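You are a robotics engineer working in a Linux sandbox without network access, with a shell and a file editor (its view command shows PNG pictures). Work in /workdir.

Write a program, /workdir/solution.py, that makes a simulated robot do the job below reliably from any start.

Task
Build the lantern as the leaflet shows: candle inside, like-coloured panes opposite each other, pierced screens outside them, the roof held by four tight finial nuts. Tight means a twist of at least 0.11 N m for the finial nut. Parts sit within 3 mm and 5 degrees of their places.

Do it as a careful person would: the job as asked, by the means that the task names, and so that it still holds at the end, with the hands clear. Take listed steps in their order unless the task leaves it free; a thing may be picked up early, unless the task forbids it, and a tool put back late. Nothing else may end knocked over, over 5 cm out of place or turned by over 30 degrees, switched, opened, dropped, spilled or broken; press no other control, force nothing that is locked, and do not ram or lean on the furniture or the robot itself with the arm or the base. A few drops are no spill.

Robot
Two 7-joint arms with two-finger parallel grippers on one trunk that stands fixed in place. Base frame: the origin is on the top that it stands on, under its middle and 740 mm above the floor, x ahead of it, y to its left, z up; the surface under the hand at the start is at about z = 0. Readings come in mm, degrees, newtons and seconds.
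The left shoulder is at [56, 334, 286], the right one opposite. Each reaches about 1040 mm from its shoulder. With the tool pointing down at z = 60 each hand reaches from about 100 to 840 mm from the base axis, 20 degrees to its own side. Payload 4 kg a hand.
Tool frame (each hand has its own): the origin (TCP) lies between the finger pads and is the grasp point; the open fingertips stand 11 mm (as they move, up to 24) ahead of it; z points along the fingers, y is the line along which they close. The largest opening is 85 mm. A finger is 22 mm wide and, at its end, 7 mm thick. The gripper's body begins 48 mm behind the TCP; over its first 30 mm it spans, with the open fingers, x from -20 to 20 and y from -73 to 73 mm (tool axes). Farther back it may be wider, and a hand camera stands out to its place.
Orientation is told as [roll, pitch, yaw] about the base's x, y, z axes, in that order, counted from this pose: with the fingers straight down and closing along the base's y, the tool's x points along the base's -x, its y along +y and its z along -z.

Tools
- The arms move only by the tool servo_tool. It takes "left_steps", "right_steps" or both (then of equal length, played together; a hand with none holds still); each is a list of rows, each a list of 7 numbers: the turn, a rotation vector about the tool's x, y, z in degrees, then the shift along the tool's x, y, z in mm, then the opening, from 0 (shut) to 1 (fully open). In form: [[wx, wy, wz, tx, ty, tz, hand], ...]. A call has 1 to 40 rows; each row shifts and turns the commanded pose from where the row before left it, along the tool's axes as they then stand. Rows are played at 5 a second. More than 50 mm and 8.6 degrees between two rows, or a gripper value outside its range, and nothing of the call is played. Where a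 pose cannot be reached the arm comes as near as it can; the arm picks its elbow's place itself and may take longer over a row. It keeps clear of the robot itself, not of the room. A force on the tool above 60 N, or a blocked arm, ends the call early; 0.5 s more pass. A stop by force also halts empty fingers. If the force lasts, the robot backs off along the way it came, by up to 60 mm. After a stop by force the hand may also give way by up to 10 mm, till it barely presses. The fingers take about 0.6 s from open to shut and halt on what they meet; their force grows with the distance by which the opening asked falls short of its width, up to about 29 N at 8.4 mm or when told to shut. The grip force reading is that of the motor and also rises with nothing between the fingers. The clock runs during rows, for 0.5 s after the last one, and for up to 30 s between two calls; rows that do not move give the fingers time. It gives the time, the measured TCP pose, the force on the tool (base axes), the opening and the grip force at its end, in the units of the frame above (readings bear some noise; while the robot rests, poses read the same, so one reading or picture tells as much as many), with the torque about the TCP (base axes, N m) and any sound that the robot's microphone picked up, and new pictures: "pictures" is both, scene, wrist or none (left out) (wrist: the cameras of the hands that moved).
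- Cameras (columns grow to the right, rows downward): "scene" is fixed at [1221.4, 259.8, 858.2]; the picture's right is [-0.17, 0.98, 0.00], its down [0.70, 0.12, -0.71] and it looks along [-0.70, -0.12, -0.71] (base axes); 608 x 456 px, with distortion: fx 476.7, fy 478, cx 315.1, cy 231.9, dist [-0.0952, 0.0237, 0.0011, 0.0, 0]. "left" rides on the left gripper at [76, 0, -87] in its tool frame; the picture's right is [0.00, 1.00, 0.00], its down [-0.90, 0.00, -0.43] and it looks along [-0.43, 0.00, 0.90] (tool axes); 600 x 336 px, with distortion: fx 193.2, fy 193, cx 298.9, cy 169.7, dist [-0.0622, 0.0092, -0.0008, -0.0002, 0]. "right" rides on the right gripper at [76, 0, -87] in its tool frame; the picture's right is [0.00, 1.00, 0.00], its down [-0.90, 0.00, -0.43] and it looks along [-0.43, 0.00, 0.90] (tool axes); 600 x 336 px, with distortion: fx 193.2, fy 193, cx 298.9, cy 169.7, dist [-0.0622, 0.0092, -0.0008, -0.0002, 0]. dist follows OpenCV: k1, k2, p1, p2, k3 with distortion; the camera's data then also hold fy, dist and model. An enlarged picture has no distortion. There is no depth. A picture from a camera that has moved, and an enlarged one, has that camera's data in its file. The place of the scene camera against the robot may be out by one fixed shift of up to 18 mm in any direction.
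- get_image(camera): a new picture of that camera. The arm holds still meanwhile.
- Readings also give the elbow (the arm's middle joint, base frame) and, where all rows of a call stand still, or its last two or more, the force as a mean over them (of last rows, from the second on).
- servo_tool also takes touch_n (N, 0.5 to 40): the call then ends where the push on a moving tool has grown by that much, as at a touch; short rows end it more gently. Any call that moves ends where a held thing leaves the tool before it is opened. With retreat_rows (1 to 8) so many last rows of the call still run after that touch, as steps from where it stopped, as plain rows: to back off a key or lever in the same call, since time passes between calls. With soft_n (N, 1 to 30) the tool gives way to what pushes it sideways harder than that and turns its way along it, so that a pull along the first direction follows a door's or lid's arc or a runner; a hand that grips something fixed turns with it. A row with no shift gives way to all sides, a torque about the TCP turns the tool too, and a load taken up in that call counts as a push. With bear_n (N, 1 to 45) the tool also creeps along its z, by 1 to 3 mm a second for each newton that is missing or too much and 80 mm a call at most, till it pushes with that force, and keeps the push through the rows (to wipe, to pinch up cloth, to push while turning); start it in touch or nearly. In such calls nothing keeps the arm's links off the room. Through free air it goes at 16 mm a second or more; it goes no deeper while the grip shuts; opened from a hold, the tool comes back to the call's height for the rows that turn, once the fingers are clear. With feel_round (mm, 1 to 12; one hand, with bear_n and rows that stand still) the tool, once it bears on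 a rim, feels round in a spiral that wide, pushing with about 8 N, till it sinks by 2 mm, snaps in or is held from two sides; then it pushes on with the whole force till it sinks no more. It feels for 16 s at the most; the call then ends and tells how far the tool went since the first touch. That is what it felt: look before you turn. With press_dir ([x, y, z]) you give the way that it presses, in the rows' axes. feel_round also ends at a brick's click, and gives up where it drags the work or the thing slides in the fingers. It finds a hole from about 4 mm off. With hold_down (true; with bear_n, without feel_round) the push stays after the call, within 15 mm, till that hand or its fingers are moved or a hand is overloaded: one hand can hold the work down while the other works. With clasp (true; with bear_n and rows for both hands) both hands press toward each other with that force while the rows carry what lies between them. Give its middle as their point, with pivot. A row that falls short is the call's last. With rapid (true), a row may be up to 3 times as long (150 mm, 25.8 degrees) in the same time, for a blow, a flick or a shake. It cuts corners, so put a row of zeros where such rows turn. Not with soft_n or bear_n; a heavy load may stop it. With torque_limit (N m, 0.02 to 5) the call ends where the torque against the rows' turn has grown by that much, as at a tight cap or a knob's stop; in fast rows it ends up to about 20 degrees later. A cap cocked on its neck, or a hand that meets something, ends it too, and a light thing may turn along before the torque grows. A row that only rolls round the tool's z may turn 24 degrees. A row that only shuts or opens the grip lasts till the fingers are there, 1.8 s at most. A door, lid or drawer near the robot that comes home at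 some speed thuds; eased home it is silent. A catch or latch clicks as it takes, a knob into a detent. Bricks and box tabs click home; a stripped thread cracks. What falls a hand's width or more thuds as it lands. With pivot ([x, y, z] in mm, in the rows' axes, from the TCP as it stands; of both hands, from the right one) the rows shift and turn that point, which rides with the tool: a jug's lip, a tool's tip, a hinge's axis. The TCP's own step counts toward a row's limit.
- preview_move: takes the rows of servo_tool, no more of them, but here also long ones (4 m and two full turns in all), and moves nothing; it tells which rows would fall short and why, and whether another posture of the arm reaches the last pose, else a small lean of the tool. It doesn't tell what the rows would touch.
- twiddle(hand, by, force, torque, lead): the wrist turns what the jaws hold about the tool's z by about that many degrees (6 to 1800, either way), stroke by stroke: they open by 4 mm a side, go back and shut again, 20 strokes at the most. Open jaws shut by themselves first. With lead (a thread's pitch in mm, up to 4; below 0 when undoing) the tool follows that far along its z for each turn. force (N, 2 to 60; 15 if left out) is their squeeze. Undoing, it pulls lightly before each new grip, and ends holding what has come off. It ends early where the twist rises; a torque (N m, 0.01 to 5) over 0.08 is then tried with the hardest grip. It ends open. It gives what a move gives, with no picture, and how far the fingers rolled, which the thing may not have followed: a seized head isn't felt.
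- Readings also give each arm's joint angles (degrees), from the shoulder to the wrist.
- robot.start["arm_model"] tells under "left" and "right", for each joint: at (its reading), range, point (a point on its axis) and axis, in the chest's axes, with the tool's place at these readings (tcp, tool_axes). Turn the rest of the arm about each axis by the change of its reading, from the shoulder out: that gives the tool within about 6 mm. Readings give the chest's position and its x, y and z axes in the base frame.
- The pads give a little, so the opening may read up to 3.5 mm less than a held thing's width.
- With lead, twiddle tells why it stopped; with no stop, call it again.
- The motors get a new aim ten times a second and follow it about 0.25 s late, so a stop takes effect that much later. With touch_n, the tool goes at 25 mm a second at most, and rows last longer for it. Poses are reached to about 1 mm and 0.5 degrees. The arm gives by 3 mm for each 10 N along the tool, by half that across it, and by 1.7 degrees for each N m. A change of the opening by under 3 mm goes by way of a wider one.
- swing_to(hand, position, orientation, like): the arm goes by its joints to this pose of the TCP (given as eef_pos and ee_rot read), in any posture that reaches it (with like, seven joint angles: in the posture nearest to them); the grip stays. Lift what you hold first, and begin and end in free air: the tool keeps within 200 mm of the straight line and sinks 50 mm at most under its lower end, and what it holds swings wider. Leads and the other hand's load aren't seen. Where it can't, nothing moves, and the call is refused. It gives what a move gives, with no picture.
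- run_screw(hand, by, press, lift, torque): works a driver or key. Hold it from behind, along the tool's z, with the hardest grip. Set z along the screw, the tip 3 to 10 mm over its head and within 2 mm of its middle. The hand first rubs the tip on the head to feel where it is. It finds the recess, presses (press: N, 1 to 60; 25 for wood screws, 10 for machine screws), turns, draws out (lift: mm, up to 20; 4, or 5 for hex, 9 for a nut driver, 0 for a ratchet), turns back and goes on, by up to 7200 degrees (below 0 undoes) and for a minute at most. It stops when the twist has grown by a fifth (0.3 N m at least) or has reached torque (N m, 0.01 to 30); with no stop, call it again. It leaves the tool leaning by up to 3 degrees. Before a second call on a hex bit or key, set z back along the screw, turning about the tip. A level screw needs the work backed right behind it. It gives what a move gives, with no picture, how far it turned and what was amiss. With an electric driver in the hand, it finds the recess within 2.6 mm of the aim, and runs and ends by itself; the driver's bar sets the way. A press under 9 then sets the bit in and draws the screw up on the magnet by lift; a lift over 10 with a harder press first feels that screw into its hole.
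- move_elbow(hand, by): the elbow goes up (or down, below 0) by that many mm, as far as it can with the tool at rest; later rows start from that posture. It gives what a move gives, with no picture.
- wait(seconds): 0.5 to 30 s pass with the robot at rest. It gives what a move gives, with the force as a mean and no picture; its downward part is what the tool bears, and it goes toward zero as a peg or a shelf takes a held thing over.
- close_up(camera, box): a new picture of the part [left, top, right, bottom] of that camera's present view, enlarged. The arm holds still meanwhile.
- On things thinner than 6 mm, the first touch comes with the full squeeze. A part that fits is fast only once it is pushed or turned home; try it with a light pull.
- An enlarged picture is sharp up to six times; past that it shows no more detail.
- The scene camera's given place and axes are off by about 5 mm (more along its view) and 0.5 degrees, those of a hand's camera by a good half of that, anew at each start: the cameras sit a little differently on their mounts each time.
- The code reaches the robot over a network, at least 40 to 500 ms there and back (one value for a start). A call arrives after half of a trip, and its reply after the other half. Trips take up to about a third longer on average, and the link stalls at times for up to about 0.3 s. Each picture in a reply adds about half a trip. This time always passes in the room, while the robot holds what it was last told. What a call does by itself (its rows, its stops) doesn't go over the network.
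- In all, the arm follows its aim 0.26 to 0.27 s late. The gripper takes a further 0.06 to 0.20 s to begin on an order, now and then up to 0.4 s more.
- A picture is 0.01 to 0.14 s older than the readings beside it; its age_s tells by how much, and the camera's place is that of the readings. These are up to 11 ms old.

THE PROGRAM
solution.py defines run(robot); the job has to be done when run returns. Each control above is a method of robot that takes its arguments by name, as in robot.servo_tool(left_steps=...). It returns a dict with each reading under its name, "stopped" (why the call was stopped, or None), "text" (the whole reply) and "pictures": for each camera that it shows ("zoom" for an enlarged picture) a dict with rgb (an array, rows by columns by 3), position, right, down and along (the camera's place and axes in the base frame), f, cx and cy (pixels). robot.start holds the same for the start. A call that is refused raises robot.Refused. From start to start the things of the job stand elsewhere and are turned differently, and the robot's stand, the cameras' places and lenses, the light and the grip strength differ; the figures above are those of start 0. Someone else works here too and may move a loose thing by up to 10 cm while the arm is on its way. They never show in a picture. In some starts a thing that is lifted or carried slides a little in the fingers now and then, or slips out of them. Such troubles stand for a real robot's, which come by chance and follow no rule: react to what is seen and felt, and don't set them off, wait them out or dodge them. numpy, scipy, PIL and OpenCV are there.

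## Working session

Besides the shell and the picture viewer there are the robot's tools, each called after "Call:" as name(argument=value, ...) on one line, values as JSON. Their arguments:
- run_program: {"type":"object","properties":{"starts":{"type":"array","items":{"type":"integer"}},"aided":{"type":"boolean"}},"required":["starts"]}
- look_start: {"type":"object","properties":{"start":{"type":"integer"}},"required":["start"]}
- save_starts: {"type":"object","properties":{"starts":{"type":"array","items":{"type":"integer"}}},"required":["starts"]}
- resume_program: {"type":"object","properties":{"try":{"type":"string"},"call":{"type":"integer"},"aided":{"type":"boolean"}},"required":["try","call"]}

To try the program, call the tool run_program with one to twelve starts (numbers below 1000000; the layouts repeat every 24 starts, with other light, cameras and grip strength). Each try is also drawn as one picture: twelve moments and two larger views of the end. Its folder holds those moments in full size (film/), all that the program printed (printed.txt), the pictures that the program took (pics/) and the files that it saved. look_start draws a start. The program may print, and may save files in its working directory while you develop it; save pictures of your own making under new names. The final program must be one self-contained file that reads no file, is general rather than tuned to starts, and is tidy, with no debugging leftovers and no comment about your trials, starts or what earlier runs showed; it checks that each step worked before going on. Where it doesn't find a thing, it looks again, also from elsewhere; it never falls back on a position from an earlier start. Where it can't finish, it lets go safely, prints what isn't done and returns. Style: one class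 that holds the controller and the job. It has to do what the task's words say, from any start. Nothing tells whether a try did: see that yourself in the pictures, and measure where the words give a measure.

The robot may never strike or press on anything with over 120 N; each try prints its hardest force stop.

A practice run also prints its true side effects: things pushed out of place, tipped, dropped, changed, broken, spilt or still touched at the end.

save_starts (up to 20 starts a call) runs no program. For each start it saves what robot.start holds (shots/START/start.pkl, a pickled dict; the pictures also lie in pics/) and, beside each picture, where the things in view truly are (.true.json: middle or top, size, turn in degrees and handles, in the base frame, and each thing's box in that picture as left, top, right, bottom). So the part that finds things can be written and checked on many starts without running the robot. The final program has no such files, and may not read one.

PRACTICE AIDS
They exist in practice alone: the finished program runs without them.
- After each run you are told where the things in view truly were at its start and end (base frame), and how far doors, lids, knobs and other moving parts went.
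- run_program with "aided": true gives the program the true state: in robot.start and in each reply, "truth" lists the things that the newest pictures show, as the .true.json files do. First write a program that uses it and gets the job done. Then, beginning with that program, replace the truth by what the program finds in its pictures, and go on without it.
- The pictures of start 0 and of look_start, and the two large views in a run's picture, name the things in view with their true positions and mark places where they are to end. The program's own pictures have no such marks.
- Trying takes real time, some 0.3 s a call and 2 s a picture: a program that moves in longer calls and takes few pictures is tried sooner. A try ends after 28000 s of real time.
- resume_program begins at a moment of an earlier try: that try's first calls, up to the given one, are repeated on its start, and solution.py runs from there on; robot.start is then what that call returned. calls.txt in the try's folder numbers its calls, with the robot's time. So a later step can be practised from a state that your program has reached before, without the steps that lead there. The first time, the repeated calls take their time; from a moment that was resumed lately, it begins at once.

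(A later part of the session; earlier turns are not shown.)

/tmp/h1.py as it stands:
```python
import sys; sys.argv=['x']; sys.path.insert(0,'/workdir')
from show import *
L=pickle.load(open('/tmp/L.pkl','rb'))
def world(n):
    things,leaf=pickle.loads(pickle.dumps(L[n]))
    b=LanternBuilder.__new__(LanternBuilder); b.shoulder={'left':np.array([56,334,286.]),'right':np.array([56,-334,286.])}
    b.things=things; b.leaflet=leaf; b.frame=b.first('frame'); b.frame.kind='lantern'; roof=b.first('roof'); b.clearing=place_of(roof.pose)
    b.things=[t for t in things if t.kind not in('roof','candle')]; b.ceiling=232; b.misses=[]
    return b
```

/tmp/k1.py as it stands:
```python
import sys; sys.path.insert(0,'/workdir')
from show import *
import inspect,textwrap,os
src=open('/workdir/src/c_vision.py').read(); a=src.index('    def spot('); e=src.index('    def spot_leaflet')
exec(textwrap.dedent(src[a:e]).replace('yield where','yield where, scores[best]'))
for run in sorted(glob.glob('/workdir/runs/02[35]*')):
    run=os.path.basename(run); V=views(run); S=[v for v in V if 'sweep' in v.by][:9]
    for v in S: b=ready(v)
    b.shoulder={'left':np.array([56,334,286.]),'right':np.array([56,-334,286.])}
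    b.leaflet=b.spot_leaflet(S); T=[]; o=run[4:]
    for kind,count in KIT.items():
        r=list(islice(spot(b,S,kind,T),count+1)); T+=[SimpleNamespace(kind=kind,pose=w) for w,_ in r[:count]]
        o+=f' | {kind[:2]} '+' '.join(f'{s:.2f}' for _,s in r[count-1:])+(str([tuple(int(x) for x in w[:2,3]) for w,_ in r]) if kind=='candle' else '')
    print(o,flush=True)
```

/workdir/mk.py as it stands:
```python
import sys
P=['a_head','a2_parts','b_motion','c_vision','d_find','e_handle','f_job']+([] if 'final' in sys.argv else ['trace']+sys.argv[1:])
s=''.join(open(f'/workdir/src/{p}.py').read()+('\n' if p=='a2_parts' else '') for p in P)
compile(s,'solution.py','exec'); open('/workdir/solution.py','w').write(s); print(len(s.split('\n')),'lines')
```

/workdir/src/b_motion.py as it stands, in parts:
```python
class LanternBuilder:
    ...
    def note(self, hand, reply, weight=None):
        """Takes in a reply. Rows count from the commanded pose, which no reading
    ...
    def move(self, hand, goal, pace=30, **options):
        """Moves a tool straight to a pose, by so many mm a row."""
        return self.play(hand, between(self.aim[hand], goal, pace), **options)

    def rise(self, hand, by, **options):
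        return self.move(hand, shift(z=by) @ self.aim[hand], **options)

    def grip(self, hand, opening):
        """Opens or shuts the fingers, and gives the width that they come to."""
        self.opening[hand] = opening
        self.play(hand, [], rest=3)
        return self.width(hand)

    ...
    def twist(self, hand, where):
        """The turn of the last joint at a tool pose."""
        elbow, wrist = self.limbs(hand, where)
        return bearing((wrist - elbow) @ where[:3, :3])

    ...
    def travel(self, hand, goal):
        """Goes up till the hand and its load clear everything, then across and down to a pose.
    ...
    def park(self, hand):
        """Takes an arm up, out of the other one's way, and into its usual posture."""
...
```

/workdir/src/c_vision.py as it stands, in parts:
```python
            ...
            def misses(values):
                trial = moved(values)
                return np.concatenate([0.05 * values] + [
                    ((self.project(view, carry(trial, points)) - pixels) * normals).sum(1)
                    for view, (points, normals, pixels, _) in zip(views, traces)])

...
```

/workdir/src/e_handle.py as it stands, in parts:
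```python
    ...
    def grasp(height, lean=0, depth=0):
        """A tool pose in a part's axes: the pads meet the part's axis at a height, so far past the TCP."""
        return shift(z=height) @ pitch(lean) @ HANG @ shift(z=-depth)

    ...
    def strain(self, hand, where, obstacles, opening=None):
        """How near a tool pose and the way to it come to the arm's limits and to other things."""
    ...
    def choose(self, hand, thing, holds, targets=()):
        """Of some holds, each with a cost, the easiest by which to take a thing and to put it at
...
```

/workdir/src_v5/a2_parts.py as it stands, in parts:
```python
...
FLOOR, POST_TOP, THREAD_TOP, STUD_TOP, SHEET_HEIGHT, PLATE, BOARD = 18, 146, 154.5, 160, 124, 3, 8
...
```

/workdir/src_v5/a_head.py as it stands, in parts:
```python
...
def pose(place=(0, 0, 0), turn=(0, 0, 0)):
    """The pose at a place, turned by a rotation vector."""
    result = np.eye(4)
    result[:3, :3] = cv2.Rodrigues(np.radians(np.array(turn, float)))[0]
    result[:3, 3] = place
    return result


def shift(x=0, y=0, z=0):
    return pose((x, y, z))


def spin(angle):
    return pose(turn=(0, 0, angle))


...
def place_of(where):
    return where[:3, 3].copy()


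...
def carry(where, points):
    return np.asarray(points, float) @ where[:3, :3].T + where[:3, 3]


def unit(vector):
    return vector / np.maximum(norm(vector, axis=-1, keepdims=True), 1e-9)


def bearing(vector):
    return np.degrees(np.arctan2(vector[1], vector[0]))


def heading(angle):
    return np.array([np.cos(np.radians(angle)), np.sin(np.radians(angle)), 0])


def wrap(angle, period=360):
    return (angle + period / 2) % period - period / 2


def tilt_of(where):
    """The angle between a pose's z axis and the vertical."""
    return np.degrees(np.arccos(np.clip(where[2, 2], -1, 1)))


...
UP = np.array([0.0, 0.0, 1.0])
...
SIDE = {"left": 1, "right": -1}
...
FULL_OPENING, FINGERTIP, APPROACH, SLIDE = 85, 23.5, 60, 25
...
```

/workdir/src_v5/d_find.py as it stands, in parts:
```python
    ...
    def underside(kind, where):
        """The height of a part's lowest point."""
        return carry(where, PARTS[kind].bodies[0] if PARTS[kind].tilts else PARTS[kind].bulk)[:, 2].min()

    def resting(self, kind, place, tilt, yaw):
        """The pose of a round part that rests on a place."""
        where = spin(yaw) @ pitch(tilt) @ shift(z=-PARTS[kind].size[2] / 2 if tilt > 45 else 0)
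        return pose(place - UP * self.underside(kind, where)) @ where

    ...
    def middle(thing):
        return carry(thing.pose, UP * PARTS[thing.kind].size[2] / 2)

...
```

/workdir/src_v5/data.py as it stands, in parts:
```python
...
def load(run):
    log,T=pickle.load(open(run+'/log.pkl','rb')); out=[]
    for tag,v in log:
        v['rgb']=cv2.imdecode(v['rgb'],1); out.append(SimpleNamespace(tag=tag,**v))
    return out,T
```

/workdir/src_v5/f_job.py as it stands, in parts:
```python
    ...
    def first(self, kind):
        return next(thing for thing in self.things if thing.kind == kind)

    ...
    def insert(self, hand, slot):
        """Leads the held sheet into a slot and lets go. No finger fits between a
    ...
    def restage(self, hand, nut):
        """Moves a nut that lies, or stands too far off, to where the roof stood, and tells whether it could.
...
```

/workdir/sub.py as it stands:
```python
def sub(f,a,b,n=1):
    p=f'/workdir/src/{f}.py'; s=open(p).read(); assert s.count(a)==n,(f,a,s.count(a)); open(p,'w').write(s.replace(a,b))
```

```bash
cd /workdir; python3 - <<'E'
from sub import sub
sub('f_job', '''    def fetch_nut(self, hand):
        """Takes the nearest loose nut, upright and from straight above. One that is hemmed in waits."""
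''', '''    def draw_out(self, nut):
        """Draws a nut away from the lantern, held just as the fingers meet it, and tells whether it could."""
        obstacles, centre, opening = self.obstacles(nut), self.middle(nut) * (1 - UP), 44
        away = pose(80 * unit(centre - place_of(self.frame.pose)))
        tools = [pose(centre) @ spin(yaw) @ self.grasp(4 + lean / 6, way * lean, FINGERTIP)
                 for yaw, lean, way in product(range(0, 360, 10), range(0, 46, 5), (-1, 1))]
        for hand in SIDE:
            strains = [self.strain(hand, tool, obstacles, opening) + self.strain(hand, away @ tool, obstacles, opening)
                       for tool in tools]
            if min(strains) < np.inf:
                break
        else:
            return False
        tool = tools[np.argmin(strains)]
        self.park("left")
        self.opening[hand] = opening
        self.travel(hand, tool @ shift(z=-APPROACH))
        if self.move(hand, tool, pace=4, touch_n=5):
            self.grip(hand, 0)
            self.move(hand, away @ tool, pace=4, touch_n=8)
            nut.pose = pose(place_of(self.aim[hand] - tool)) @ nut.pose
        self.grip(hand, opening)
        self.move(hand, self.aim[hand] @ shift(z=-APPROACH), pace=10)
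        self.park(hand)
        return True

    def fetch_nut(self, hand):
        """Takes the nearest loose nut, upright and from straight above. One that can't be got at waits."""
''')
sub('f_job', "if not self.restage(hand, nut):", "if not (self.restage(hand, nut) or self.draw_out(nut)):")
E
sed -i 's/runs\/02\[35\]/runs\/02[57]/' /tmp/k1.py; time python3 /tmp/k1.py
cat > /tmp/h5.py <<'E'
import sys; sys.path.insert(0,'/tmp')
from h1 import *
import time
rng=np.random.default_rng(0)
for r,tilt in product((860,890,920,945),(0,88,126)):
    b=world(2); nut=b.first('nut'); b.things=[t for t in b.things if t.kind!='nut']+[nut]
    nut.pose=b.resting('nut',np.array([56,334,0])+r*heading(-5),tilt,rng.uniform(0,360))
    s=f'r{r} t{tilt_of(nut.pose):.0f} y{wrap(bearing(nut.pose[:,2])+5):.0f}:'
    log=[]
    def take(h,t,way):
        log.append(f' [take lean{180-tilt_of(way[0]@way[1]):.0f} roll{np.degrees(np.arcsin((way[0]@way[1])[2,1])):.0f} tw{b.twist(h,way[0]@way[1]):.0f} put t{tilt_of(way[2]):.0f} lean{180-tilt_of(way[2]@way[1]):.0f} tw{b.twist(h,way[2]@way[1]):.0f}]')
    def down(h,seat): nut.pose=seat
    b.take=take; b.set_down=down
    print(s,b.restage('left',nut),log,flush=True)
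E
time python3 /tmp/h5.py
```

```text
start48 | ra 0.94 0.45 | fr 1.56 1.25 | ro 0.83 0.32 | ca 0.60 0.34[(732, 316), (248, 352)] | nu 0.83 0.41
start49 | ra 0.93 0.52 | fr 1.56 1.27 | ro 0.82 0.28 | ca 0.71 0.29[(720, 392), (696, 504)] | nu 0.77 0.43
start50 | ra 0.92 0.44 | fr 1.45 1.27 | ro 0.84 0.31 | ca 0.84 0.33[(688, 412), (676, 532)] | nu 0.87 0.38
start51 | ra 0.96 0.57 | fr 1.56 1.26 | ro 0.83 0.32 | ca 0.78 0.41[(740, 432), (248, 380)] | nu 0.88 0.35
start52 | ra 0.96 0.51 | fr 1.56 1.23 | ro 0.78 0.31 | ca 0.56 0.47[(740, 392), (616, 576)] | nu 0.86 0.46
start53 | ra 0.90 0.49 | fr 1.60 1.25 | ro 0.87 | ca 0.74 0.44[(560, 416), (604, 596)] | nu 0.86 0.33
start54 | ra 0.92 0.51 | fr 1.51 1.30 | ro 0.83 0.31 | ca 0.82 0.33[(748, 364), (780, 396)] | nu 0.83 0.45
start55 | ra 0.97 0.57 | fr 1.54 1.20 | ro 0.85 0.28 | ca 0.77 0.30[(696, 444), (664, 556)] | nu 0.84 0.34
start56 | ra 0.93 0.55 | fr 1.60 1.23 | ro 0.85 0.33 | ca 0.78 0.39[(716, 432), (624, 584)] | nu 0.81 0.34
start57 | ra 0.91 0.50 | fr 1.57 1.24 | ro 0.83 0.32 | ca 0.73 0.31[(744, 388), (580, 452)] | nu 0.83 0.38
start58 | ra 0.93 0.55 | fr 1.57 1.23 | ro 0.82 0.31 | ca 0.72 0.33[(716, 360), (652, 508)] | nu 0.83 0.37
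start59 | ra 0.95 0.60 | fr 1.49 1.20 | ro 0.78 | ca 0.74 0.27[(684, 300), (52, -24)] | nu 0.79 0.37
start60 | ra 0.94 0.57 | fr 1.52 1.21 | ro 0.84 0.32 | ca 0.76 0.32[(692, 476), (660, 524)] | nu 0.83 0.33
start61 | ra 0.94 0.49 | fr 1.51 1.30 | ro 0.83 0.28 | ca 0.68 0.32[(692, 416), (248, 352)] | nu 0.81 0.35
start62 | ra 0.96 0.49 | fr 1.45 1.20 | ro 0.79 0.31 | ca 0.68 0.30[(732, 428), (652, 548)] | nu 0.80 0.37
start63 | ra 0.93 0.53 | fr 1.58 1.27 | ro 0.85 0.31 | ca 0.63 0.31[(724, 420), (584, 464)] | nu 0.83 0.52
start64 | ra 0.90 0.54 | fr 1.52 1.24 | ro 0.83 0.30 | ca 0.54 0.47[(684, 332), (236, 380)] | nu 0.85 0.36
start65 | ra 0.92 0.52 | fr 1.50 1.25 | ro 0.83 0.31 | ca 0.58 0.27[(696, 328), (684, 548)] | nu 0.87 0.50
start66 | ra 0.95 0.57 | fr 1.62 1.24 | ro 0.80 0.30 | ca 0.36 0.31[(676, 356), (244, 344)] | nu 0.84 0.52
start67 | ra 0.95 0.58 | fr 1.57 1.29 | ro 0.82 0.36 | ca 0.72 0.47[(724, 292), (612, 560)] | nu 0.85 0.34
start68 | ra 0.95 0.55 | fr 1.58 1.30 | ro 0.79 0.34 | ca 0.54 0.35[(784, 352), (660, 492)] | nu 0.75 0.40
start69 | ra 0.90 0.51 | fr 1.47 1.22 | ro 0.82 0.30 | ca 0.69 0.30[(624, 360), (620, 320)] | nu 0.81 0.36
start70 | ra 0.91 0.52 | fr 1.56 1.26 | ro 0.83 0.30 | ca 0.68 0.38[(772, 388), (652, 532)] | nu 0.84 0.42
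start71 | ra 0.93 0.52 | fr 1.60 1.34 | ro 0.82 0.33 | ca 0.57 0.32[(712, 388), (660, 532)] | nu 0.83 0.52
r860 t0 y5: True [' [take lean32 roll0 tw22 put t0 lean32 tw-119]']
r860 t88 y102: False []
r860 t126 y20: False []
r890 t0 y5: True [' [take lean36 roll0 tw15 put t0 lean36 tw-122]']
r890 t88 y-62: False []
r890 t126 y-26: False []
r920 t0 y5: True [' [take lean44 roll0 tw49 put t0 lean44 tw-132]']
r920 t88 y-92: False []
r920 t126 y-159: True [' [take lean58 roll0 tw104 put t20 lean48 tw-29]']
r945 t0 y5: False []
r945 t88 y-61: False []
r945 t126 y6: False []
real	1m1.983s
user	1m1.443s
sys	0m0.565s

real	1m16.589s
user	1m16.471s
sys	0m0.232s
```

```bash
cd /workdir; python3 - <<'E'
p='/workdir/src/f_job.py'; s=open(p).read()
a=s.index('    def draw_out('); e=s.index('    def fetch_nut(')
s=s[:a]+'''    def draw_out(self, nut):
        """Draws a nut away from the lantern, or nearer if it is far off, held just
        as the fingers happen to meet it. Tells whether an arm could get at it."""
        centre, opening = self.middle(nut) * (1 - UP), 42
        out = centre - place_of(self.frame.pose)
        course = bearing(out if norm(out) < 200 else self.shoulder["left"] - centre)
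        nut.pose, obstacles = pose(centre + UP * self.underside("nut", nut.pose)), self.obstacles(nut)
        holds = [(self.grasp(14, lean, depth), depth / 20) for lean in range(-60, 61, 4) for depth in (14, 20)]
        for hand in SIDE:
            way = self.choose(hand, nut, holds)
            if way:
                break
        else:
            return False
        tool = way[0] @ way[1]
        away = min((pose(80 * heading(course + turn)) for turn in (0, -30, 30, -60, 60)),
                   key=lambda away: self.strain(hand, away @ tool, obstacles, opening))
        if hand == "right":
            self.park("left")
        self.opening[hand] = opening
        self.travel(hand, tool @ shift(z=-APPROACH))
        if self.move(hand, tool, pace=4, touch_n=5):
            self.grip(hand, 0)
            self.rise(hand, BOARD, pace=4)
            self.move(hand, away @ self.aim[hand], pace=5, touch_n=5)
            self.rise(hand, -BOARD, pace=2, touch_n=4)
            nut.pose = pose(place_of(self.aim[hand] - tool)) @ nut.pose
        else:
            self.misses.append(tool)
        self.grip(hand, opening)
        self.move(hand, self.aim[hand] @ shift(z=-APPROACH), pace=10)
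        self.park(hand)
        return True

'''+s[e:]
open(p,'w').write(s)
E
cat src/x_drop.py; cat src/x_stand.py; grep -n "STEP\|TROUBLE" runs/027_start69/out.txt | tail -22 | head -14; grep -n "STEP\|TROUBLE" runs/027_start68/out.txt | sed -n 12,26p
```

```text
class _Exp(_Dev):
    def steps(s):
        S = list(super().steps())
        s.rng = np.random.default_rng(int(abs(s.robot.start['left_eef_pos'][0]) * 100 + s.robot.start['pictures']['left']['f'] * 1000))
        drop = s.rng.choice(8, 3, replace=False)
        return [S[0], *[(n, partial(s.drop, *f.args) if i in drop else f) for i, (n, f) in enumerate(S[2:3 + max(drop)])]]
    def drop(s, kind, side):
        sheet, hand = s.first(kind), 'right'
        seats = [spin(side) @ shift(0, 57.9 if kind == "screen" else 50.8, FLOOR) @ spin(angle) for angle in (0, 180)]
        s.find(hand, sheet); s.take(hand, sheet, s.choose(hand, sheet, [(s.grasp(105), 0)]))
        def follow(hand, path):
            k = s.rng.integers(2, len(path)); steps = [inv(a) @ b for a, b in zip(path, path[1:k + 3])]
            rows = [[*turn_of(t).tolist(), *place_of(t).tolist(), 0.0 if i < k - 2 else 0.1] for i, t in enumerate(steps)]
            s.note(hand, s.robot.servo_tool(right_steps=rows)); s.load[hand] = None; s.k = (k, len(path)); raise KeyError
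        s.follow = follow
        try: s.bring(hand, seats, 195)
        except KeyError: pass
        del s.follow
        s.strike_off(sheet); s.opening[hand] = 85
        s.note(hand, s.robot.wait(seconds=1.0)); s.play(hand, [], rest=3); s.play(hand, [], rest=1)
        rack = s.first('rack'); mid = (place_of(rack.pose) + place_of(s.frame.pose)) / 2
        s.sweep(hand, mid + circle(90, 0, 4))
        known = getattr(s, 'known', [])
        for t in s.view.truth:
            if kind in t['name'] and t['tilt'] > 3 and not any(norm(np.subtract(t['centre'], c)) < 3 for c in known):
                known.append(t['centre']); print('DROP', s.robot.n, kind, s.k, 'rack', carry(inv(rack.pose), t['centre']), 'frame', carry(inv(s.frame.pose), t['centre'])[:2], 'tilt', t['tilt'], t.get('foot_top_z'), file=_OUT)
        s.known = known
    def build(s):
        for n, f in s.steps():
            try: f()
            except RuntimeError as e: print(n, e, file=_OUT); s.recover(); break
class _Exp(_Dev):
    def steps(s):
        S = list(super().steps())
        return [S[0], S[1], S[10], *[(f'cycle {i}', partial(s.cycle, i)) for i in range(4)]]
    def cycle(s, i):
        if i == 0 and not hasattr(s, 'nuts'):
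            s.nuts = [t for t in s.things if t.kind == 'nut']; s.rng = np.random.default_rng(int(abs(s.frame.pose[0, 3]) * 100))
            for t in s.nuts: s.find('left', t); t.home = place_of(t.pose) - UP * (t.pose[2, 3] - s.underside('nut', t.pose))
            s.nuts.sort(key=lambda t: -tilt_of(t.pose))
        nut = s.nuts[i]; print('STEP cycle', i)
        holds = [(s.grasp(12, lean, depth), (depth - 12) / 5) for lean in range(-160, 161, 8) for depth in (12, 15, 18.5)]
        def fetch():
            for _ in range(5):
                s.find('left', nut)
                way = s.choose('left', nut, [(s.grasp(24), 0)])
                if way: return True
                s.restage('left', nut) or 1/0
            raise RuntimeError('loop')
        if tilt_of(nut.pose) < 45:
            s.find('left', nut)
            # lay it down in the clearing, then carry it home in a random direction
            way = s.choose('left', nut, holds, [s.resting('nut', s.clearing, 88, y) @ spin(a) for y in range(0, 360, 20) for a in (0, 180)])
            if not way:
                fetch(); way = s.choose('left', nut, holds, [s.resting('nut', s.clearing, 88, y) @ spin(a) for y in range(0, 360, 20) for a in (0, 180)])
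            if not way: print('SKIP'); return
            s.take('left', nut, way); s.set_down('left', way[2]); s.find('left', nut)
            for _ in range(6):
                y = s.rng.uniform(0, 360); t = s.rng.choice([88, 126])
                way = s.choose('left', nut, holds, [s.resting('nut', nut.home, t, y) @ spin(a) for a in (0, 180)])
                if way: s.take('left', nut, way); s.set_down('left', way[2]); break
        print('STEP fetch', i, '#', s.robot.n); fetch(); print('STOOD', i, '#', s.robot.n, file=_OUT)
        way = s.choose('left', nut, holds, [s.resting('nut', nut.home, 0, y) for y in range(0, 360, 20)])
        s.take('left', nut, way); s.set_down('left', way[2])
286:STEP set_roof [] # 223 cpu 41
316:STEP set_nut [] # 244 cpu 44
346:STEP tighten [] # 265 cpu 51
359:STEP set_nut [] # 276 cpu 52
391:STEP tighten [] # 299 cpu 58
404:STEP set_nut [] # 310 cpu 58
411:STEP restage ['left'] # 314 cpu 61
464:STEP tighten [] # 352 cpu 72
477:STEP set_nut [] # 363 cpu 72
484:STEP restage ['left'] # 367 cpu 76
503:STEP set_nut [] # 380 cpu 82
510:STEP restage ['left'] # 384 cpu 85
529:STEP set_nut [] # 397 cpu 92
535:STEP sweep ['left'] # 401 cpu 93
288:STEP set_roof [] # 225 cpu 41
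318:STEP set_nut [] # 246 cpu 45
350:STEP tighten [] # 269 cpu 51
363:STEP set_nut [] # 280 cpu 52
395:STEP tighten [] # 303 cpu 56
408:STEP set_nut [] # 314 cpu 57
440:STEP tighten [] # 337 cpu 63
453:STEP set_nut [] # 348 cpu 64
460:STEP restage ['left'] # 352 cpu 66
470:STEP set_nut [] # 358 cpu 76
476:STEP sweep ['left'] # 362 cpu 78
488:STEP sweep ['left'] # 376 cpu 81
517:STEP sweep ['left'] # 410 cpu 90
549:STEP set_nut [] # 446 cpu 103
555:STEP sweep ['left'] # 450 cpu 105
```

```bash
cd /workdir; cat > src/x_hem.py <<'E'
class _Exp(_Dev):
    def steps(s):
        S = list(super().steps())
        s.rng = np.random.default_rng(int(abs(s.robot.start['left_eef_pos'][0]) * 100 + s.robot.start['pictures']['left']['f'] * 1000))
        out = [S[0], S[10]]
        for i in range(4):
            out += [('drop', s.drop), S[11 + 2 * i]]
        return out
    def drop(s):
        hand = 'left'; nut = s.fetch_nut(hand)
        p = carry(s.frame.pose @ spin(90 * s.rng.integers(4)), (s.rng.uniform(84, 100), s.rng.uniform(-70, 70), 195))
        s.travel(hand, pose(p) @ spin(bearing(p - s.shoulder[hand]) + 180) @ s.grasp(24))
        s.load[hand] = None; s.grip(hand, 35); s.note(hand, s.robot.wait(seconds=2.0))
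        print('STEP dropped', carry(inv(s.frame.pose), p))
    def draw_out(s, nut):
        print('STEP draw_out #', s.robot.n, carry(inv(s.frame.pose), s.middle(nut)), tilt_of(nut.pose)); ok = super().draw_out(nut); print('draw_out', s.robot.n, ok, file=_OUT); return ok
E
python3 mk.py x_hem
```

```text
1310 lines
```

Call:
run_program(starts=[0,2,3,9,14,21])

```text
start 0: the program ran to its end; ended at 575 s after 201 calls; force stops 0; side effects: none; picture: runs/028_start0/film.png
truly, at the start (base frame, mm): lantern frame middle [372.0, 148.0, 80.0], turned -17.0 degrees; pierced screen middle [281.0, -242.0, 70.0], turned -42.0 degrees; pierced screen middle [316.0, -203.0, 70.0], turned -42.0 degrees; pierced screen middle [351.0, -164.0, 70.0], turned -42.0 degrees; pierced screen middle [386.0, -126.0, 70.0], turned -42.0 degrees; orange pane middle [185.0, -154.0, 70.0], turned -42.0 degrees; purple pane middle [220.0, -115.0, 70.0], turned -42.0 degrees; orange pane middle [255.0, -77.0, 70.0], turned -42.0 degrees; purple pane middle [290.0, -38.0, 70.0], turned -42.0 degrees; pillar candle middle [726.0, 308.0, 51.0], turned -8.0 degrees; lantern roof middle [572.0, 276.0, 48.0], turned -139.0 degrees; finial nut middle [558.0, 141.0, 15.0], turned 70.0 degrees; finial nut middle [603.0, 2.0, 15.0], turned -34.0 degrees; finial nut middle [755.0, 163.0, 23.0], turned 25.0 degrees; finial nut middle [785.0, 102.0, 15.0], turned 142.0 degrees; lantern sheet board middle [286.0, -139.0, 15.0], turned 48.0 degrees
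truly, at the end (base frame, mm): lantern frame middle [372.0, 148.0, 80.0], turned -17.0 degrees; pierced screen middle [281.0, -242.0, 70.0], turned -42.0 degrees; pierced screen middle [316.0, -203.0, 70.0], turned -42.0 degrees; pierced screen middle [351.0, -164.0, 70.0], turned -42.0 degrees; pierced screen middle [386.0, -126.0, 70.0], turned -42.0 degrees; orange pane middle [185.0, -154.0, 70.0], turned -42.0 degrees; purple pane middle [220.0, -115.0, 70.0], turned -42.0 degrees; orange pane middle [255.0, -77.0, 70.0], turned -42.0 degrees; purple pane middle [290.0, -38.0, 70.0], turned -42.0 degrees; pillar candle middle [726.0, 308.0, 51.0], turned -8.0 degrees; lantern roof middle [373.0, 148.0, 186.0], turned -107.0 degrees; finial nut middle [300.0, 211.0, 15.0], turned 173.0 degrees; finial nut middle [603.0, 2.0, 15.0], turned -34.0 degrees; finial nut middle [755.0, 163.0, 23.0], turned 25.0 degrees; finial nut middle [785.0, 102.0, 15.0], turned 142.0 degrees; lantern leaflet middle [498.0, 502.0, 133.0], turned 52.0 degrees
TROUBLE 159 the right arm could not get to [251. 229. 256.]
TROUBLE 167 the right arm could not get to [251. 229. 255.]
TROUBLE 175 the right arm could not get to [252. 229. 256.]
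TROUBLE 183 the right arm could not get to [251. 228. 256.]
TROUBLE 191 the right arm could not get to [252. 229. 256.]
TROUBLE 199 the right arm could not get to [252. 229. 256.]
Not done: nut 1, drop, nut 2, drop, nut 3, drop, nut 4 201 calls

start 2: the program ran to its end; ended at 546 s after 178 calls; force stops 0; side effects: none; picture: runs/028_start2/film.png
truly, at the start (base frame, mm): lantern frame middle [361.0, 145.0, 80.0], turned -149.0 degrees; pierced screen middle [255.0, -233.0, 70.0], turned -53.0 degrees; pierced screen middle [296.0, -201.0, 70.0], turned -53.0 degrees; pierced screen middle [338.0, -170.0, 70.0], turned -53.0 degrees; pierced screen middle [379.0, -138.0, 70.0], turned -53.0 degrees; orange pane middle [177.0, -129.0, 70.0], turned -53.0 degrees; purple pane middle [218.0, -97.0, 70.0], turned -53.0 degrees; orange pane middle [260.0, -66.0, 70.0], turned -53.0 degrees; purple pane middle [301.0, -34.0, 70.0], turned -53.0 degrees; pillar candle middle [692.0, 426.0, 22.0], turned -42.0 degrees; lantern roof middle [562.0, 237.0, 48.0], turned -131.0 degrees; finial nut middle [717.0, 60.0, 15.0], turned 168.0 degrees; finial nut middle [700.0, 132.0, 23.0], turned -173.0 degrees; finial nut middle [689.0, 225.0, 23.0], turned -125.0 degrees; finial nut middle [786.0, 129.0, 15.0], turned -117.0 degrees; lantern leaflet middle [469.0, 519.0, 133.0], turned 37.0 degrees
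truly, at the end (base frame, mm): lantern frame middle [361.0, 145.0, 80.0], turned -149.0 degrees; pierced screen middle [255.0, -233.0, 70.0], turned -53.0 degrees; pierced screen middle [296.0, -201.0, 70.0], turned -53.0 degrees; pierced screen middle [338.0, -170.0, 70.0], turned -53.0 degrees; pierced screen middle [379.0, -138.0, 70.0], turned -53.0 degrees; orange pane middle [177.0, -129.0, 70.0], turned -53.0 degrees; purple pane middle [218.0, -97.0, 70.0], turned -53.0 degrees; orange pane middle [260.0, -66.0, 70.0], turned -53.0 degrees; purple pane middle [301.0, -34.0, 70.0], turned -53.0 degrees; pillar candle middle [692.0, 426.0, 22.0], turned -42.0 degrees; lantern roof middle [361.0, 145.0, 186.0], turned -149.0 degrees; finial nut middle [717.0, 60.0, 15.0], turned 168.0 degrees; finial nut middle [700.0, 132.0, 23.0], turned -173.0 degrees; finial nut middle [267.0, 200.0, 15.0], turned -68.0 degrees; finial nut middle [786.0, 129.0, 15.0], turned -117.0 degrees; lantern leaflet middle [469.0, 519.0, 133.0], turned 37.0 degrees
TROUBLE 63 the roof slipped out of the fingers
TROUBLE 136 the right arm could not get to [243. 229. 256.]
TROUBLE 144 the right arm could not get to [240. 232. 256.]
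TROUBLE 152 the right arm could not get to [243. 229. 256.]
TROUBLE 160 the right arm could not get to [243. 229. 256.]
TROUBLE 168 the right arm could not get to [243. 229. 255.]
TROUBLE 176 the right arm could not get to [243. 229. 256.]
Not done: nut 1, drop, nut 2, drop, nut 3, drop, nut 4 178 calls

start 3: the program ran to its end; ended at 1721 s after 881 calls; force stops 0; side effects: lantern finial2 on the floor; picture: runs/028_start3/film.png
truly, at the start (base frame, mm): lantern frame middle [503.0, -29.0, 80.0], turned -153.0 degrees; pierced screen middle [266.0, -231.0, 70.0], turned -45.0 degrees; pierced screen middle [303.0, -194.0, 70.0], turned -45.0 degrees; pierced screen middle [340.0, -158.0, 70.0], turned -45.0 degrees; pierced screen middle [376.0, -121.0, 70.0], turned -45.0 degrees; orange pane middle [175.0, -138.0, 70.0], turned -45.0 degrees; purple pane middle [212.0, -101.0, 70.0], turned -45.0 degrees; orange pane middle [249.0, -65.0, 70.0], turned -45.0 degrees; purple pane middle [285.0, -28.0, 70.0], turned -45.0 degrees; pillar candle middle [746.0, 437.0, 22.0], turned -59.0 degrees; lantern roof middle [587.0, 257.0, 48.0], turned -143.0 degrees; finial nut middle [470.0, 160.0, 15.0], turned -19.0 degrees; finial nut middle [658.0, 118.0, 23.0], turned 50.0 degrees; finial nut middle [763.0, 170.0, 23.0], turned 95.0 degrees; finial nut middle [711.0, 268.0, 23.0], turned 108.0 degrees; lantern sheet board middle [276.0, -129.0, 15.0], turned 45.0 degrees
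truly, at the end (base frame, mm): lantern frame middle [504.0, -30.0, 80.0], turned -152.0 degrees; pierced screen middle [266.0, -231.0, 70.0], turned -45.0 degrees; pierced screen middle [303.0, -194.0, 70.0], turned -45.0 degrees; pierced screen middle [340.0, -158.0, 70.0], turned -45.0 degrees; pierced screen middle [376.0, -121.0, 70.0], turned -45.0 degrees; orange pane middle [175.0, -138.0, 70.0], turned -45.0 degrees; purple pane middle [212.0, -101.0, 70.0], turned -45.0 degrees; orange pane middle [249.0, -65.0, 70.0], turned -45.0 degrees; purple pane middle [285.0, -28.0, 70.0], turned -45.0 degrees; pillar candle middle [746.0, 437.0, 22.0], turned -59.0 degrees; lantern roof middle [504.0, -29.0, 186.0], turned -152.0 degrees; finial nut middle [417.0, -65.0, 15.0], turned -22.0 degrees; finial nut middle [527.0, 43.0, 169.0], turned -5.0 degrees; finial nut middle [579.0, -99.0, -729.0], turned -49.0 degrees; finial nut middle [481.0, -103.0, 169.0], turned 123.0 degrees; lantern leaflet middle [514.0, 493.0, 133.0], turned 44.0 degrees
TROUBLE 122 the left arm could not get to [256.   8. 298.]
draw_out 141 False
draw_out 178 False
draw_out 211 False
draw_out 257 True
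draw_out 294 False
draw_out 376 True
TROUBLE 448 the nut was not found
draw_out 466 False
TROUBLE 538 the nut was not found
draw_out 557 False
TROUBLE 629 the nut was not found
draw_out 647 False
TROUBLE 719 the nut was not found
draw_out 737 False
TROUBLE 788 the left arm could not get to [565. -11. 379.]
draw_out 807 False
TROUBLE 879 the nut was not found
Not done: nut 3, drop, nut 4 881 calls

start 9: the program ran to its end; ended at 1067 s after 572 calls; force stops 0; side effects: lantern finial0 on the floor; picture: runs/028_start9/film.png
truly, at the start (base frame, mm): lantern frame middle [506.0, -20.0, 80.0], turned -11.0 degrees; pierced screen middle [254.0, -242.0, 70.0], turned -52.0 degrees; pierced screen middle [294.0, -210.0, 70.0], turned -52.0 degrees; pierced screen middle [335.0, -178.0, 70.0], turned -52.0 degrees; pierced screen middle [376.0, -146.0, 70.0], turned -52.0 degrees; orange pane middle [174.0, -140.0, 70.0], turned -52.0 degrees; purple pane middle [215.0, -107.0, 70.0], turned -52.0 degrees; orange pane middle [256.0, -75.0, 70.0], turned -52.0 degrees; purple pane middle [296.0, -43.0, 70.0], turned -52.0 degrees; pillar candle middle [742.0, 396.0, 22.0], turned 136.0 degrees; lantern roof middle [574.0, 243.0, 48.0], turned -133.0 degrees; finial nut middle [454.0, 120.0, 15.0], turned -116.0 degrees; finial nut middle [687.0, 38.0, 15.0], turned -175.0 degrees; finial nut middle [734.0, 164.0, 23.0], turned -133.0 degrees; finial nut middle [795.0, 224.0, 23.0], turned 80.0 degrees; lantern sheet board middle [275.0, -142.0, 15.0], turned 38.0 degrees
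truly, at the end (base frame, mm): lantern frame middle [506.0, -20.0, 80.0], turned -11.0 degrees; pierced screen middle [254.0, -242.0, 70.0], turned -52.0 degrees; pierced screen middle [294.0, -210.0, 70.0], turned -52.0 degrees; pierced screen middle [335.0, -178.0, 70.0], turned -52.0 degrees; pierced screen middle [376.0, -146.0, 70.0], turned -52.0 degrees; orange pane middle [174.0, -140.0, 70.0], turned -52.0 degrees; purple pane middle [215.0, -107.0, 70.0], turned -52.0 degrees; orange pane middle [256.0, -75.0, 70.0], turned -52.0 degrees; purple pane middle [296.0, -43.0, 70.0], turned -52.0 degrees; pillar candle middle [742.0, 396.0, 22.0], turned 136.0 degrees; lantern roof middle [506.0, -20.0, 186.0], turned -101.0 degrees; finial nut middle [238.0, -59.0, -729.0], turned 89.0 degrees; finial nut middle [687.0, 38.0, 15.0], turned -175.0 degrees; finial nut middle [734.0, 164.0, 23.0], turned -133.0 degrees; finial nut middle [795.0, 224.0, 23.0], turned 80.0 degrees; lantern leaflet middle [479.0, 512.0, 133.0], turned 39.0 degrees
draw_out 131 True
TROUBLE 200 the left arm could not get to [ 144. -305.  297.]
TROUBLE 275 the nut was not found
TROUBLE 349 the nut was not found
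TROUBLE 423 the nut was not found
TROUBLE 497 the nut was not found
TROUBLE 569 the left arm could not get to [ 149. -307.  297.]
Not done: nut 1, drop, nut 2, drop, nut 3, drop, nut 4 572 calls

start 14: the program ran to its end; ended at 919 s after 520 calls; force stops 0; side effects: none; picture: runs/028_start14/film.png
truly, at the start (base frame, mm): lantern frame middle [352.0, 130.0, 80.0], turned 123.0 degrees; pierced screen middle [253.0, -228.0, 70.0], turned -53.0 degrees; pierced screen middle [295.0, -196.0, 70.0], turned -53.0 degrees; pierced screen middle [336.0, -165.0, 70.0], turned -53.0 degrees; pierced screen middle [378.0, -134.0, 70.0], turned -53.0 degrees; orange pane middle [176.0, -123.0, 70.0], turned -53.0 degrees; purple pane middle [217.0, -92.0, 70.0], turned -53.0 degrees; orange pane middle [258.0, -61.0, 70.0], turned -53.0 degrees; purple pane middle [300.0, -29.0, 70.0], turned -53.0 degrees; pillar candle middle [737.0, 432.0, 43.0], turned -118.0 degrees; lantern roof middle [565.0, 194.0, 48.0], turned 141.0 degrees; finial nut middle [650.0, 69.0, 23.0], turned -57.0 degrees; finial nut middle [685.0, 86.0, 23.0], turned 41.0 degrees; finial nut middle [761.0, 137.0, 23.0], turned 42.0 degrees; finial nut middle [768.0, 369.0, 15.0], turned 46.0 degrees; lantern sheet board middle [277.0, -128.0, 15.0], turned 37.0 degrees
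truly, at the end (base frame, mm): lantern frame middle [352.0, 130.0, 80.0], turned 123.0 degrees; pierced screen middle [253.0, -228.0, 70.0], turned -53.0 degrees; pierced screen middle [295.0, -196.0, 70.0], turned -53.0 degrees; pierced screen middle [336.0, -165.0, 70.0], turned -53.0 degrees; pierced screen middle [378.0, -134.0, 70.0], turned -53.0 degrees; orange pane middle [176.0, -123.0, 70.0], turned -53.0 degrees; purple pane middle [217.0, -92.0, 70.0], turned -53.0 degrees; orange pane middle [258.0, -61.0, 70.0], turned -53.0 degrees; purple pane middle [300.0, -29.0, 70.0], turned -53.0 degrees; pillar candle middle [737.0, 432.0, 43.0], turned -118.0 degrees; lantern roof middle [351.0, 130.0, 186.0], turned 123.0 degrees; finial nut middle [306.0, 38.0, 15.0], turned -99.0 degrees; finial nut middle [685.0, 86.0, 23.0], turned 41.0 degrees; finial nut middle [761.0, 137.0, 23.0], turned 42.0 degrees; finial nut middle [768.0, 369.0, 15.0], turned 46.0 degrees; lantern leaflet middle [466.0, 479.0, 133.0], turned 55.0 degrees
TROUBLE 152 the nut was not found
TROUBLE 226 the nut was not found
TROUBLE 300 the nut was not found
TROUBLE 374 the nut was not found
TROUBLE 448 the nut was not found
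TROUBLE 518 the nut was not found
Not done: nut 1, drop, nut 2, drop, nut 3, drop, nut 4 520 calls

start 21: the program ran to its end; ended at 487 s after 233 calls; force stops 0; side effects: none; picture: runs/028_start21/film.png
truly, at the start (base frame, mm): lantern frame middle [491.0, 35.0, 80.0], turned -70.0 degrees; pierced screen middle [268.0, -246.0, 70.0], turned -49.0 degrees; pierced screen middle [307.0, -212.0, 70.0], turned -49.0 degrees; pierced screen middle [347.0, -178.0, 70.0], turned -49.0 degrees; pierced screen middle [386.0, -144.0, 70.0], turned -49.0 degrees; orange pane middle [184.0, -147.0, 70.0], turned -49.0 degrees; purple pane middle [223.0, -113.0, 70.0], turned -49.0 degrees; orange pane middle [263.0, -79.0, 70.0], turned -49.0 degrees; purple pane middle [302.0, -45.0, 70.0], turned -49.0 degrees; pillar candle middle [617.0, 361.0, 51.0], turned -172.0 degrees; lantern roof middle [573.0, 233.0, 48.0], turned -135.0 degrees; finial nut middle [697.0, 49.0, 15.0], turned -172.0 degrees; finial nut middle [759.0, 107.0, 15.0], turned 43.0 degrees; finial nut middle [701.0, 243.0, 23.0], turned 119.0 degrees; finial nut middle [772.0, 321.0, 15.0], turned 89.0 degrees; lantern sheet board middle [285.0, -145.0, 15.0], turned 41.0 degrees
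truly, at the end (base frame, mm): lantern frame middle [491.0, 36.0, 80.0], turned -71.0 degrees; pierced screen middle [268.0, -246.0, 70.0], turned -49.0 degrees; pierced screen middle [307.0, -212.0, 70.0], turned -49.0 degrees; pierced screen middle [347.0, -178.0, 70.0], turned -49.0 degrees; pierced screen middle [386.0, -144.0, 70.0], turned -49.0 degrees; orange pane middle [184.0, -147.0, 70.0], turned -49.0 degrees; purple pane middle [223.0, -113.0, 70.0], turned -49.0 degrees; orange pane middle [263.0, -79.0, 70.0], turned -49.0 degrees; purple pane middle [302.0, -45.0, 70.0], turned -49.0 degrees; pillar candle middle [617.0, 361.0, 51.0], turned -172.0 degrees; lantern roof middle [492.0, 37.0, 186.0], turned -161.0 degrees; finial nut middle [417.0, -42.0, 15.0], turned 121.0 degrees; finial nut middle [759.0, 107.0, 15.0], turned 43.0 degrees; finial nut middle [525.0, 105.0, 169.0], turned 54.0 degrees; finial nut middle [772.0, 321.0, 15.0], turned 89.0 degrees; lantern leaflet middle [477.0, 486.0, 133.0], turned 58.0 degrees
TROUBLE 215 the left arm could not get to [ 329. -261.  295.]
TROUBLE 219 the left arm could not get to [ 120. -263.  298.]
TROUBLE 222 the left arm could not get to [ 120. -263.  298.]
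TROUBLE 225 the left arm could not get to [ 120. -263.  298.]
TROUBLE 228 the left arm could not get to [ 120. -263.  298.]
TROUBLE 231 the left arm could not get to [ 120. -263.  298.]
Not done: nut 2, drop, nut 3, drop, nut 4 233 calls
```

```bash
cd /workdir; for s in 3 9; do echo "== $s"; grep -n "STEP\|inspect\|choose\|^nut\|^drop" runs/028_start$s/out.txt | cut -c1-170 | sed -n 9,70p; done
```

```text
== 3
78:  inspect left nut True [469.7 159.8   0. ] y0.0 t0.0
79:  choose nut ('take tw-48 lean0 hold', '[ 0.  0. 24.] y180.0 t180.0', False) 0.1s
94:STEP dropped [-91.7   8.1 195. ]
95:STEP set_nut [] # 83 cpu 21
100:  inspect left nut False [470.5 159.7   0. ] y80.0 t0.0
101:STEP sweep ['left'] # 87 cpu 23
106:STEP sweep ['left'] # 95 cpu 25
120:  inspect left nut False [280. 672.   8.] y80.0 t0.0
125:  inspect left nut False [780. 460.   8.] y80.0 t0.0
127:nut 1: the left arm could not get to [256.   8. 298.]
131:STEP set_nut [] # 125 cpu 35
136:  inspect left nut False [412. -64.   8.] y80.0 t0.0
137:STEP sweep ['left'] # 129 cpu 38
146:  inspect left nut True [416.9 -65.1   0. ] y0.0 t0.0
147:  choose nut None 0.1s
148:STEP restage ['left'] # 141 cpu 43
149:  choose nut None 12.3s
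150:  choose nut None 13.4s
151:  choose nut None 11.1s
152:STEP draw_out # 141 [-93.2   7.2  15. ] 0.0
153:  choose nut None 3.7s
154:  choose nut None 3.2s
159:  inspect left nut True [657.6 117.7   8. ] y0.0 t0.0
160:  choose nut ('take tw-48 lean0 hold', '[ 0.  0. 24.] y180.0 t180.0', False) 0.2s
188:  inspect left nut False [416.9 -65.1   0. ] y0.0 t0.0
189:STEP sweep ['left'] # 166 cpu 94
198:  inspect left nut True [417.3 -64.8   0. ] y0.0 t0.0
199:  choose nut None 0.1s
200:STEP restage ['left'] # 178 cpu 98
201:  choose nut None 10.9s
202:  choose nut None 10.8s
203:  choose nut None 10.8s
204:STEP draw_out # 178 [-92.1   7.1  15. ] 0.0
205:  choose nut None 3.8s
206:  choose nut None 3.8s
211:  inspect left nut True [711.4 268.1   8. ] y0.0 t0.0
212:  choose nut ('take tw-54 lean0 hold', '[ 0.  0. 24.] y180.0 t180.0', False) 0.1s
229:STEP dropped [-39.4  85.3 195. ]
230:STEP set_nut [] # 195 cpu 141
235:  inspect left nut False [417.3 -64.8   0. ] y0.0 t0.0
236:STEP sweep ['left'] # 199 cpu 143
245:  inspect left nut True [417.2 -64.9   0. ] y0.0 t0.0
246:  choose nut None 0.1s
247:STEP restage ['left'] # 211 cpu 146
248:  choose nut None 7.0s
249:  choose nut None 7.0s
250:  choose nut None 8.0s
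251:STEP draw_out # 211 [-92.2   7.1  15. ] 0.0
252:  choose nut None 2.6s
253:  choose nut None 2.5s
258:  inspect left nut False [711.  267.9   8. ] y110.0 t0.0
259:STEP sweep ['left'] # 215 cpu 175
264:STEP sweep ['left'] # 223 cpu 176
278:  inspect left nut True [429.3  27.4   0. ] y0.0 t0.0
279:  choose nut None 0.1s
280:STEP restage ['left'] # 245 cpu 182
281:  choose nut None 9.3s
282:  choose nut None 8.0s
283:  choose nut None 8.2s
284:STEP draw_out # 245 [-39.5  83.9  15. ] 0.0
285:  choose nut None 2.8s
286:  choose nut ('take tw29 lean40 hold', '[-12.9   0.   29.3] y180.0 t140.0', False) 2.7s
== 9
78:  inspect left nut True [453.5 119.8   0. ] y0.0 t0.0
79:  choose nut ('take tw108 lean0 hold', '[ 0.  0. 24.] y180.0 t180.0', False) 0.1s
96:STEP dropped [-65.2 -93.8 195. ]
97:STEP set_nut [] # 85 cpu 22
102:  inspect left nut False [453.8 119.3   0. ] y-130.0 t0.0
103:STEP sweep ['left'] # 89 cpu 24
108:STEP sweep ['left'] # 97 cpu 26
122:  inspect left nut True [ 586.6 -101.7    0. ] y0.0 t0.0
123:  choose nut None 0.1s
124:STEP restage ['left'] # 119 cpu 33
125:  choose nut None 11.3s
126:  choose nut None 11.8s
127:  choose nut None 12.1s
128:STEP draw_out # 119 [-65.1 -94.5  15. ] 0.0
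129:  choose nut None 4.0s
130:  choose nut ('take tw-47 lean28 hold', '[-9.4  0.  31.7] y180.0 t152.0', False) 3.8s
147:  inspect left nut False [ 565.2 -179.7   -0.6] y0.0 t0.0
148:STEP sweep ['left'] # 135 cpu 80
153:STEP sweep ['left'] # 143 cpu 81
167:  inspect left nut False [872. 668.   8.] y0.0 t0.0
172:  inspect left nut False [224. 668.   8.] y0.0 t0.0
177:  inspect left nut False [840. 672.   8.] y0.0 t0.0
178:STEP sweep ['left'] # 173 cpu 92
192:  inspect left nut False [948. 532.   8.] y0.0 t0.0
197:  inspect left nut False [900. 540.   8.] y0.0 t0.0
199:nut 1: the left arm could not get to [ 144. -305.  297.]
203:STEP set_nut [] # 203 cpu 101
208:  inspect left nut False [ 236. -296.    8.] y0.0 t0.0
209:STEP sweep ['left'] # 207 cpu 104
214:STEP sweep ['left'] # 215 cpu 105
228:  inspect left nut False [872. 668.   8.] y0.0 t0.0
233:  inspect left nut False [840. 672.   8.] y0.0 t0.0
238:  inspect left nut False [224. 668.   8.] y0.0 t0.0
239:STEP sweep ['left'] # 245 cpu 114
253:  inspect left nut False [952. 540.   8.] y0.0 t0.0
258:  inspect left nut False [904. 540.   8.] y0.0 t0.0
263:  inspect left nut False [888. 572.   8.] y0.0 t0.0
264:nut 1: the nut was not found
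267:STEP set_nut [] # 277 cpu 124
272:  inspect left nut False [ 236. -296.    8.] y0.0 t0.0
273:STEP sweep ['left'] # 281 cpu 126
278:STEP sweep ['left'] # 289 cpu 127
292:  inspect left nut False [876. 668.   8.] y0.0 t0.0
297:  inspect left nut False [232. 672.   8.] y0.0 t0.0
302:  inspect left nut False [840. 672.   8.] y0.0 t0.0
303:STEP sweep ['left'] # 319 cpu 138
317:  inspect left nut False [944. 544.   8.] y0.0 t0.0
322:  inspect left nut False [904. 540.   8.] y0.0 t0.0
327:  inspect left nut False [888. 572.   8.] y0.0 t0.0
328:nut 1: the nut was not found
331:STEP set_nut [] # 351 cpu 148
336:  inspect left nut False [ 236. -296.    8.] y0.0 t0.0
337:STEP sweep ['left'] # 355 cpu 151
342:STEP sweep ['left'] # 363 cpu 152
356:  inspect left nut False [872. 668.   8.] y0.0 t0.0
361:  inspect left nut False [232. 672.   8.] y0.0 t0.0
366:  inspect left nut False [828. 672.   8.] y0.0 t0.0
367:STEP sweep ['left'] # 393 cpu 166
381:  inspect left nut False [948. 528.   8.] y0.0 t0.0
386:  inspect left nut False [900. 540.   8.] y0.0 t0.0
391:  inspect left nut False [892. 572.   8.] y0.0 t0.0
392:nut 1: the nut was not found
```

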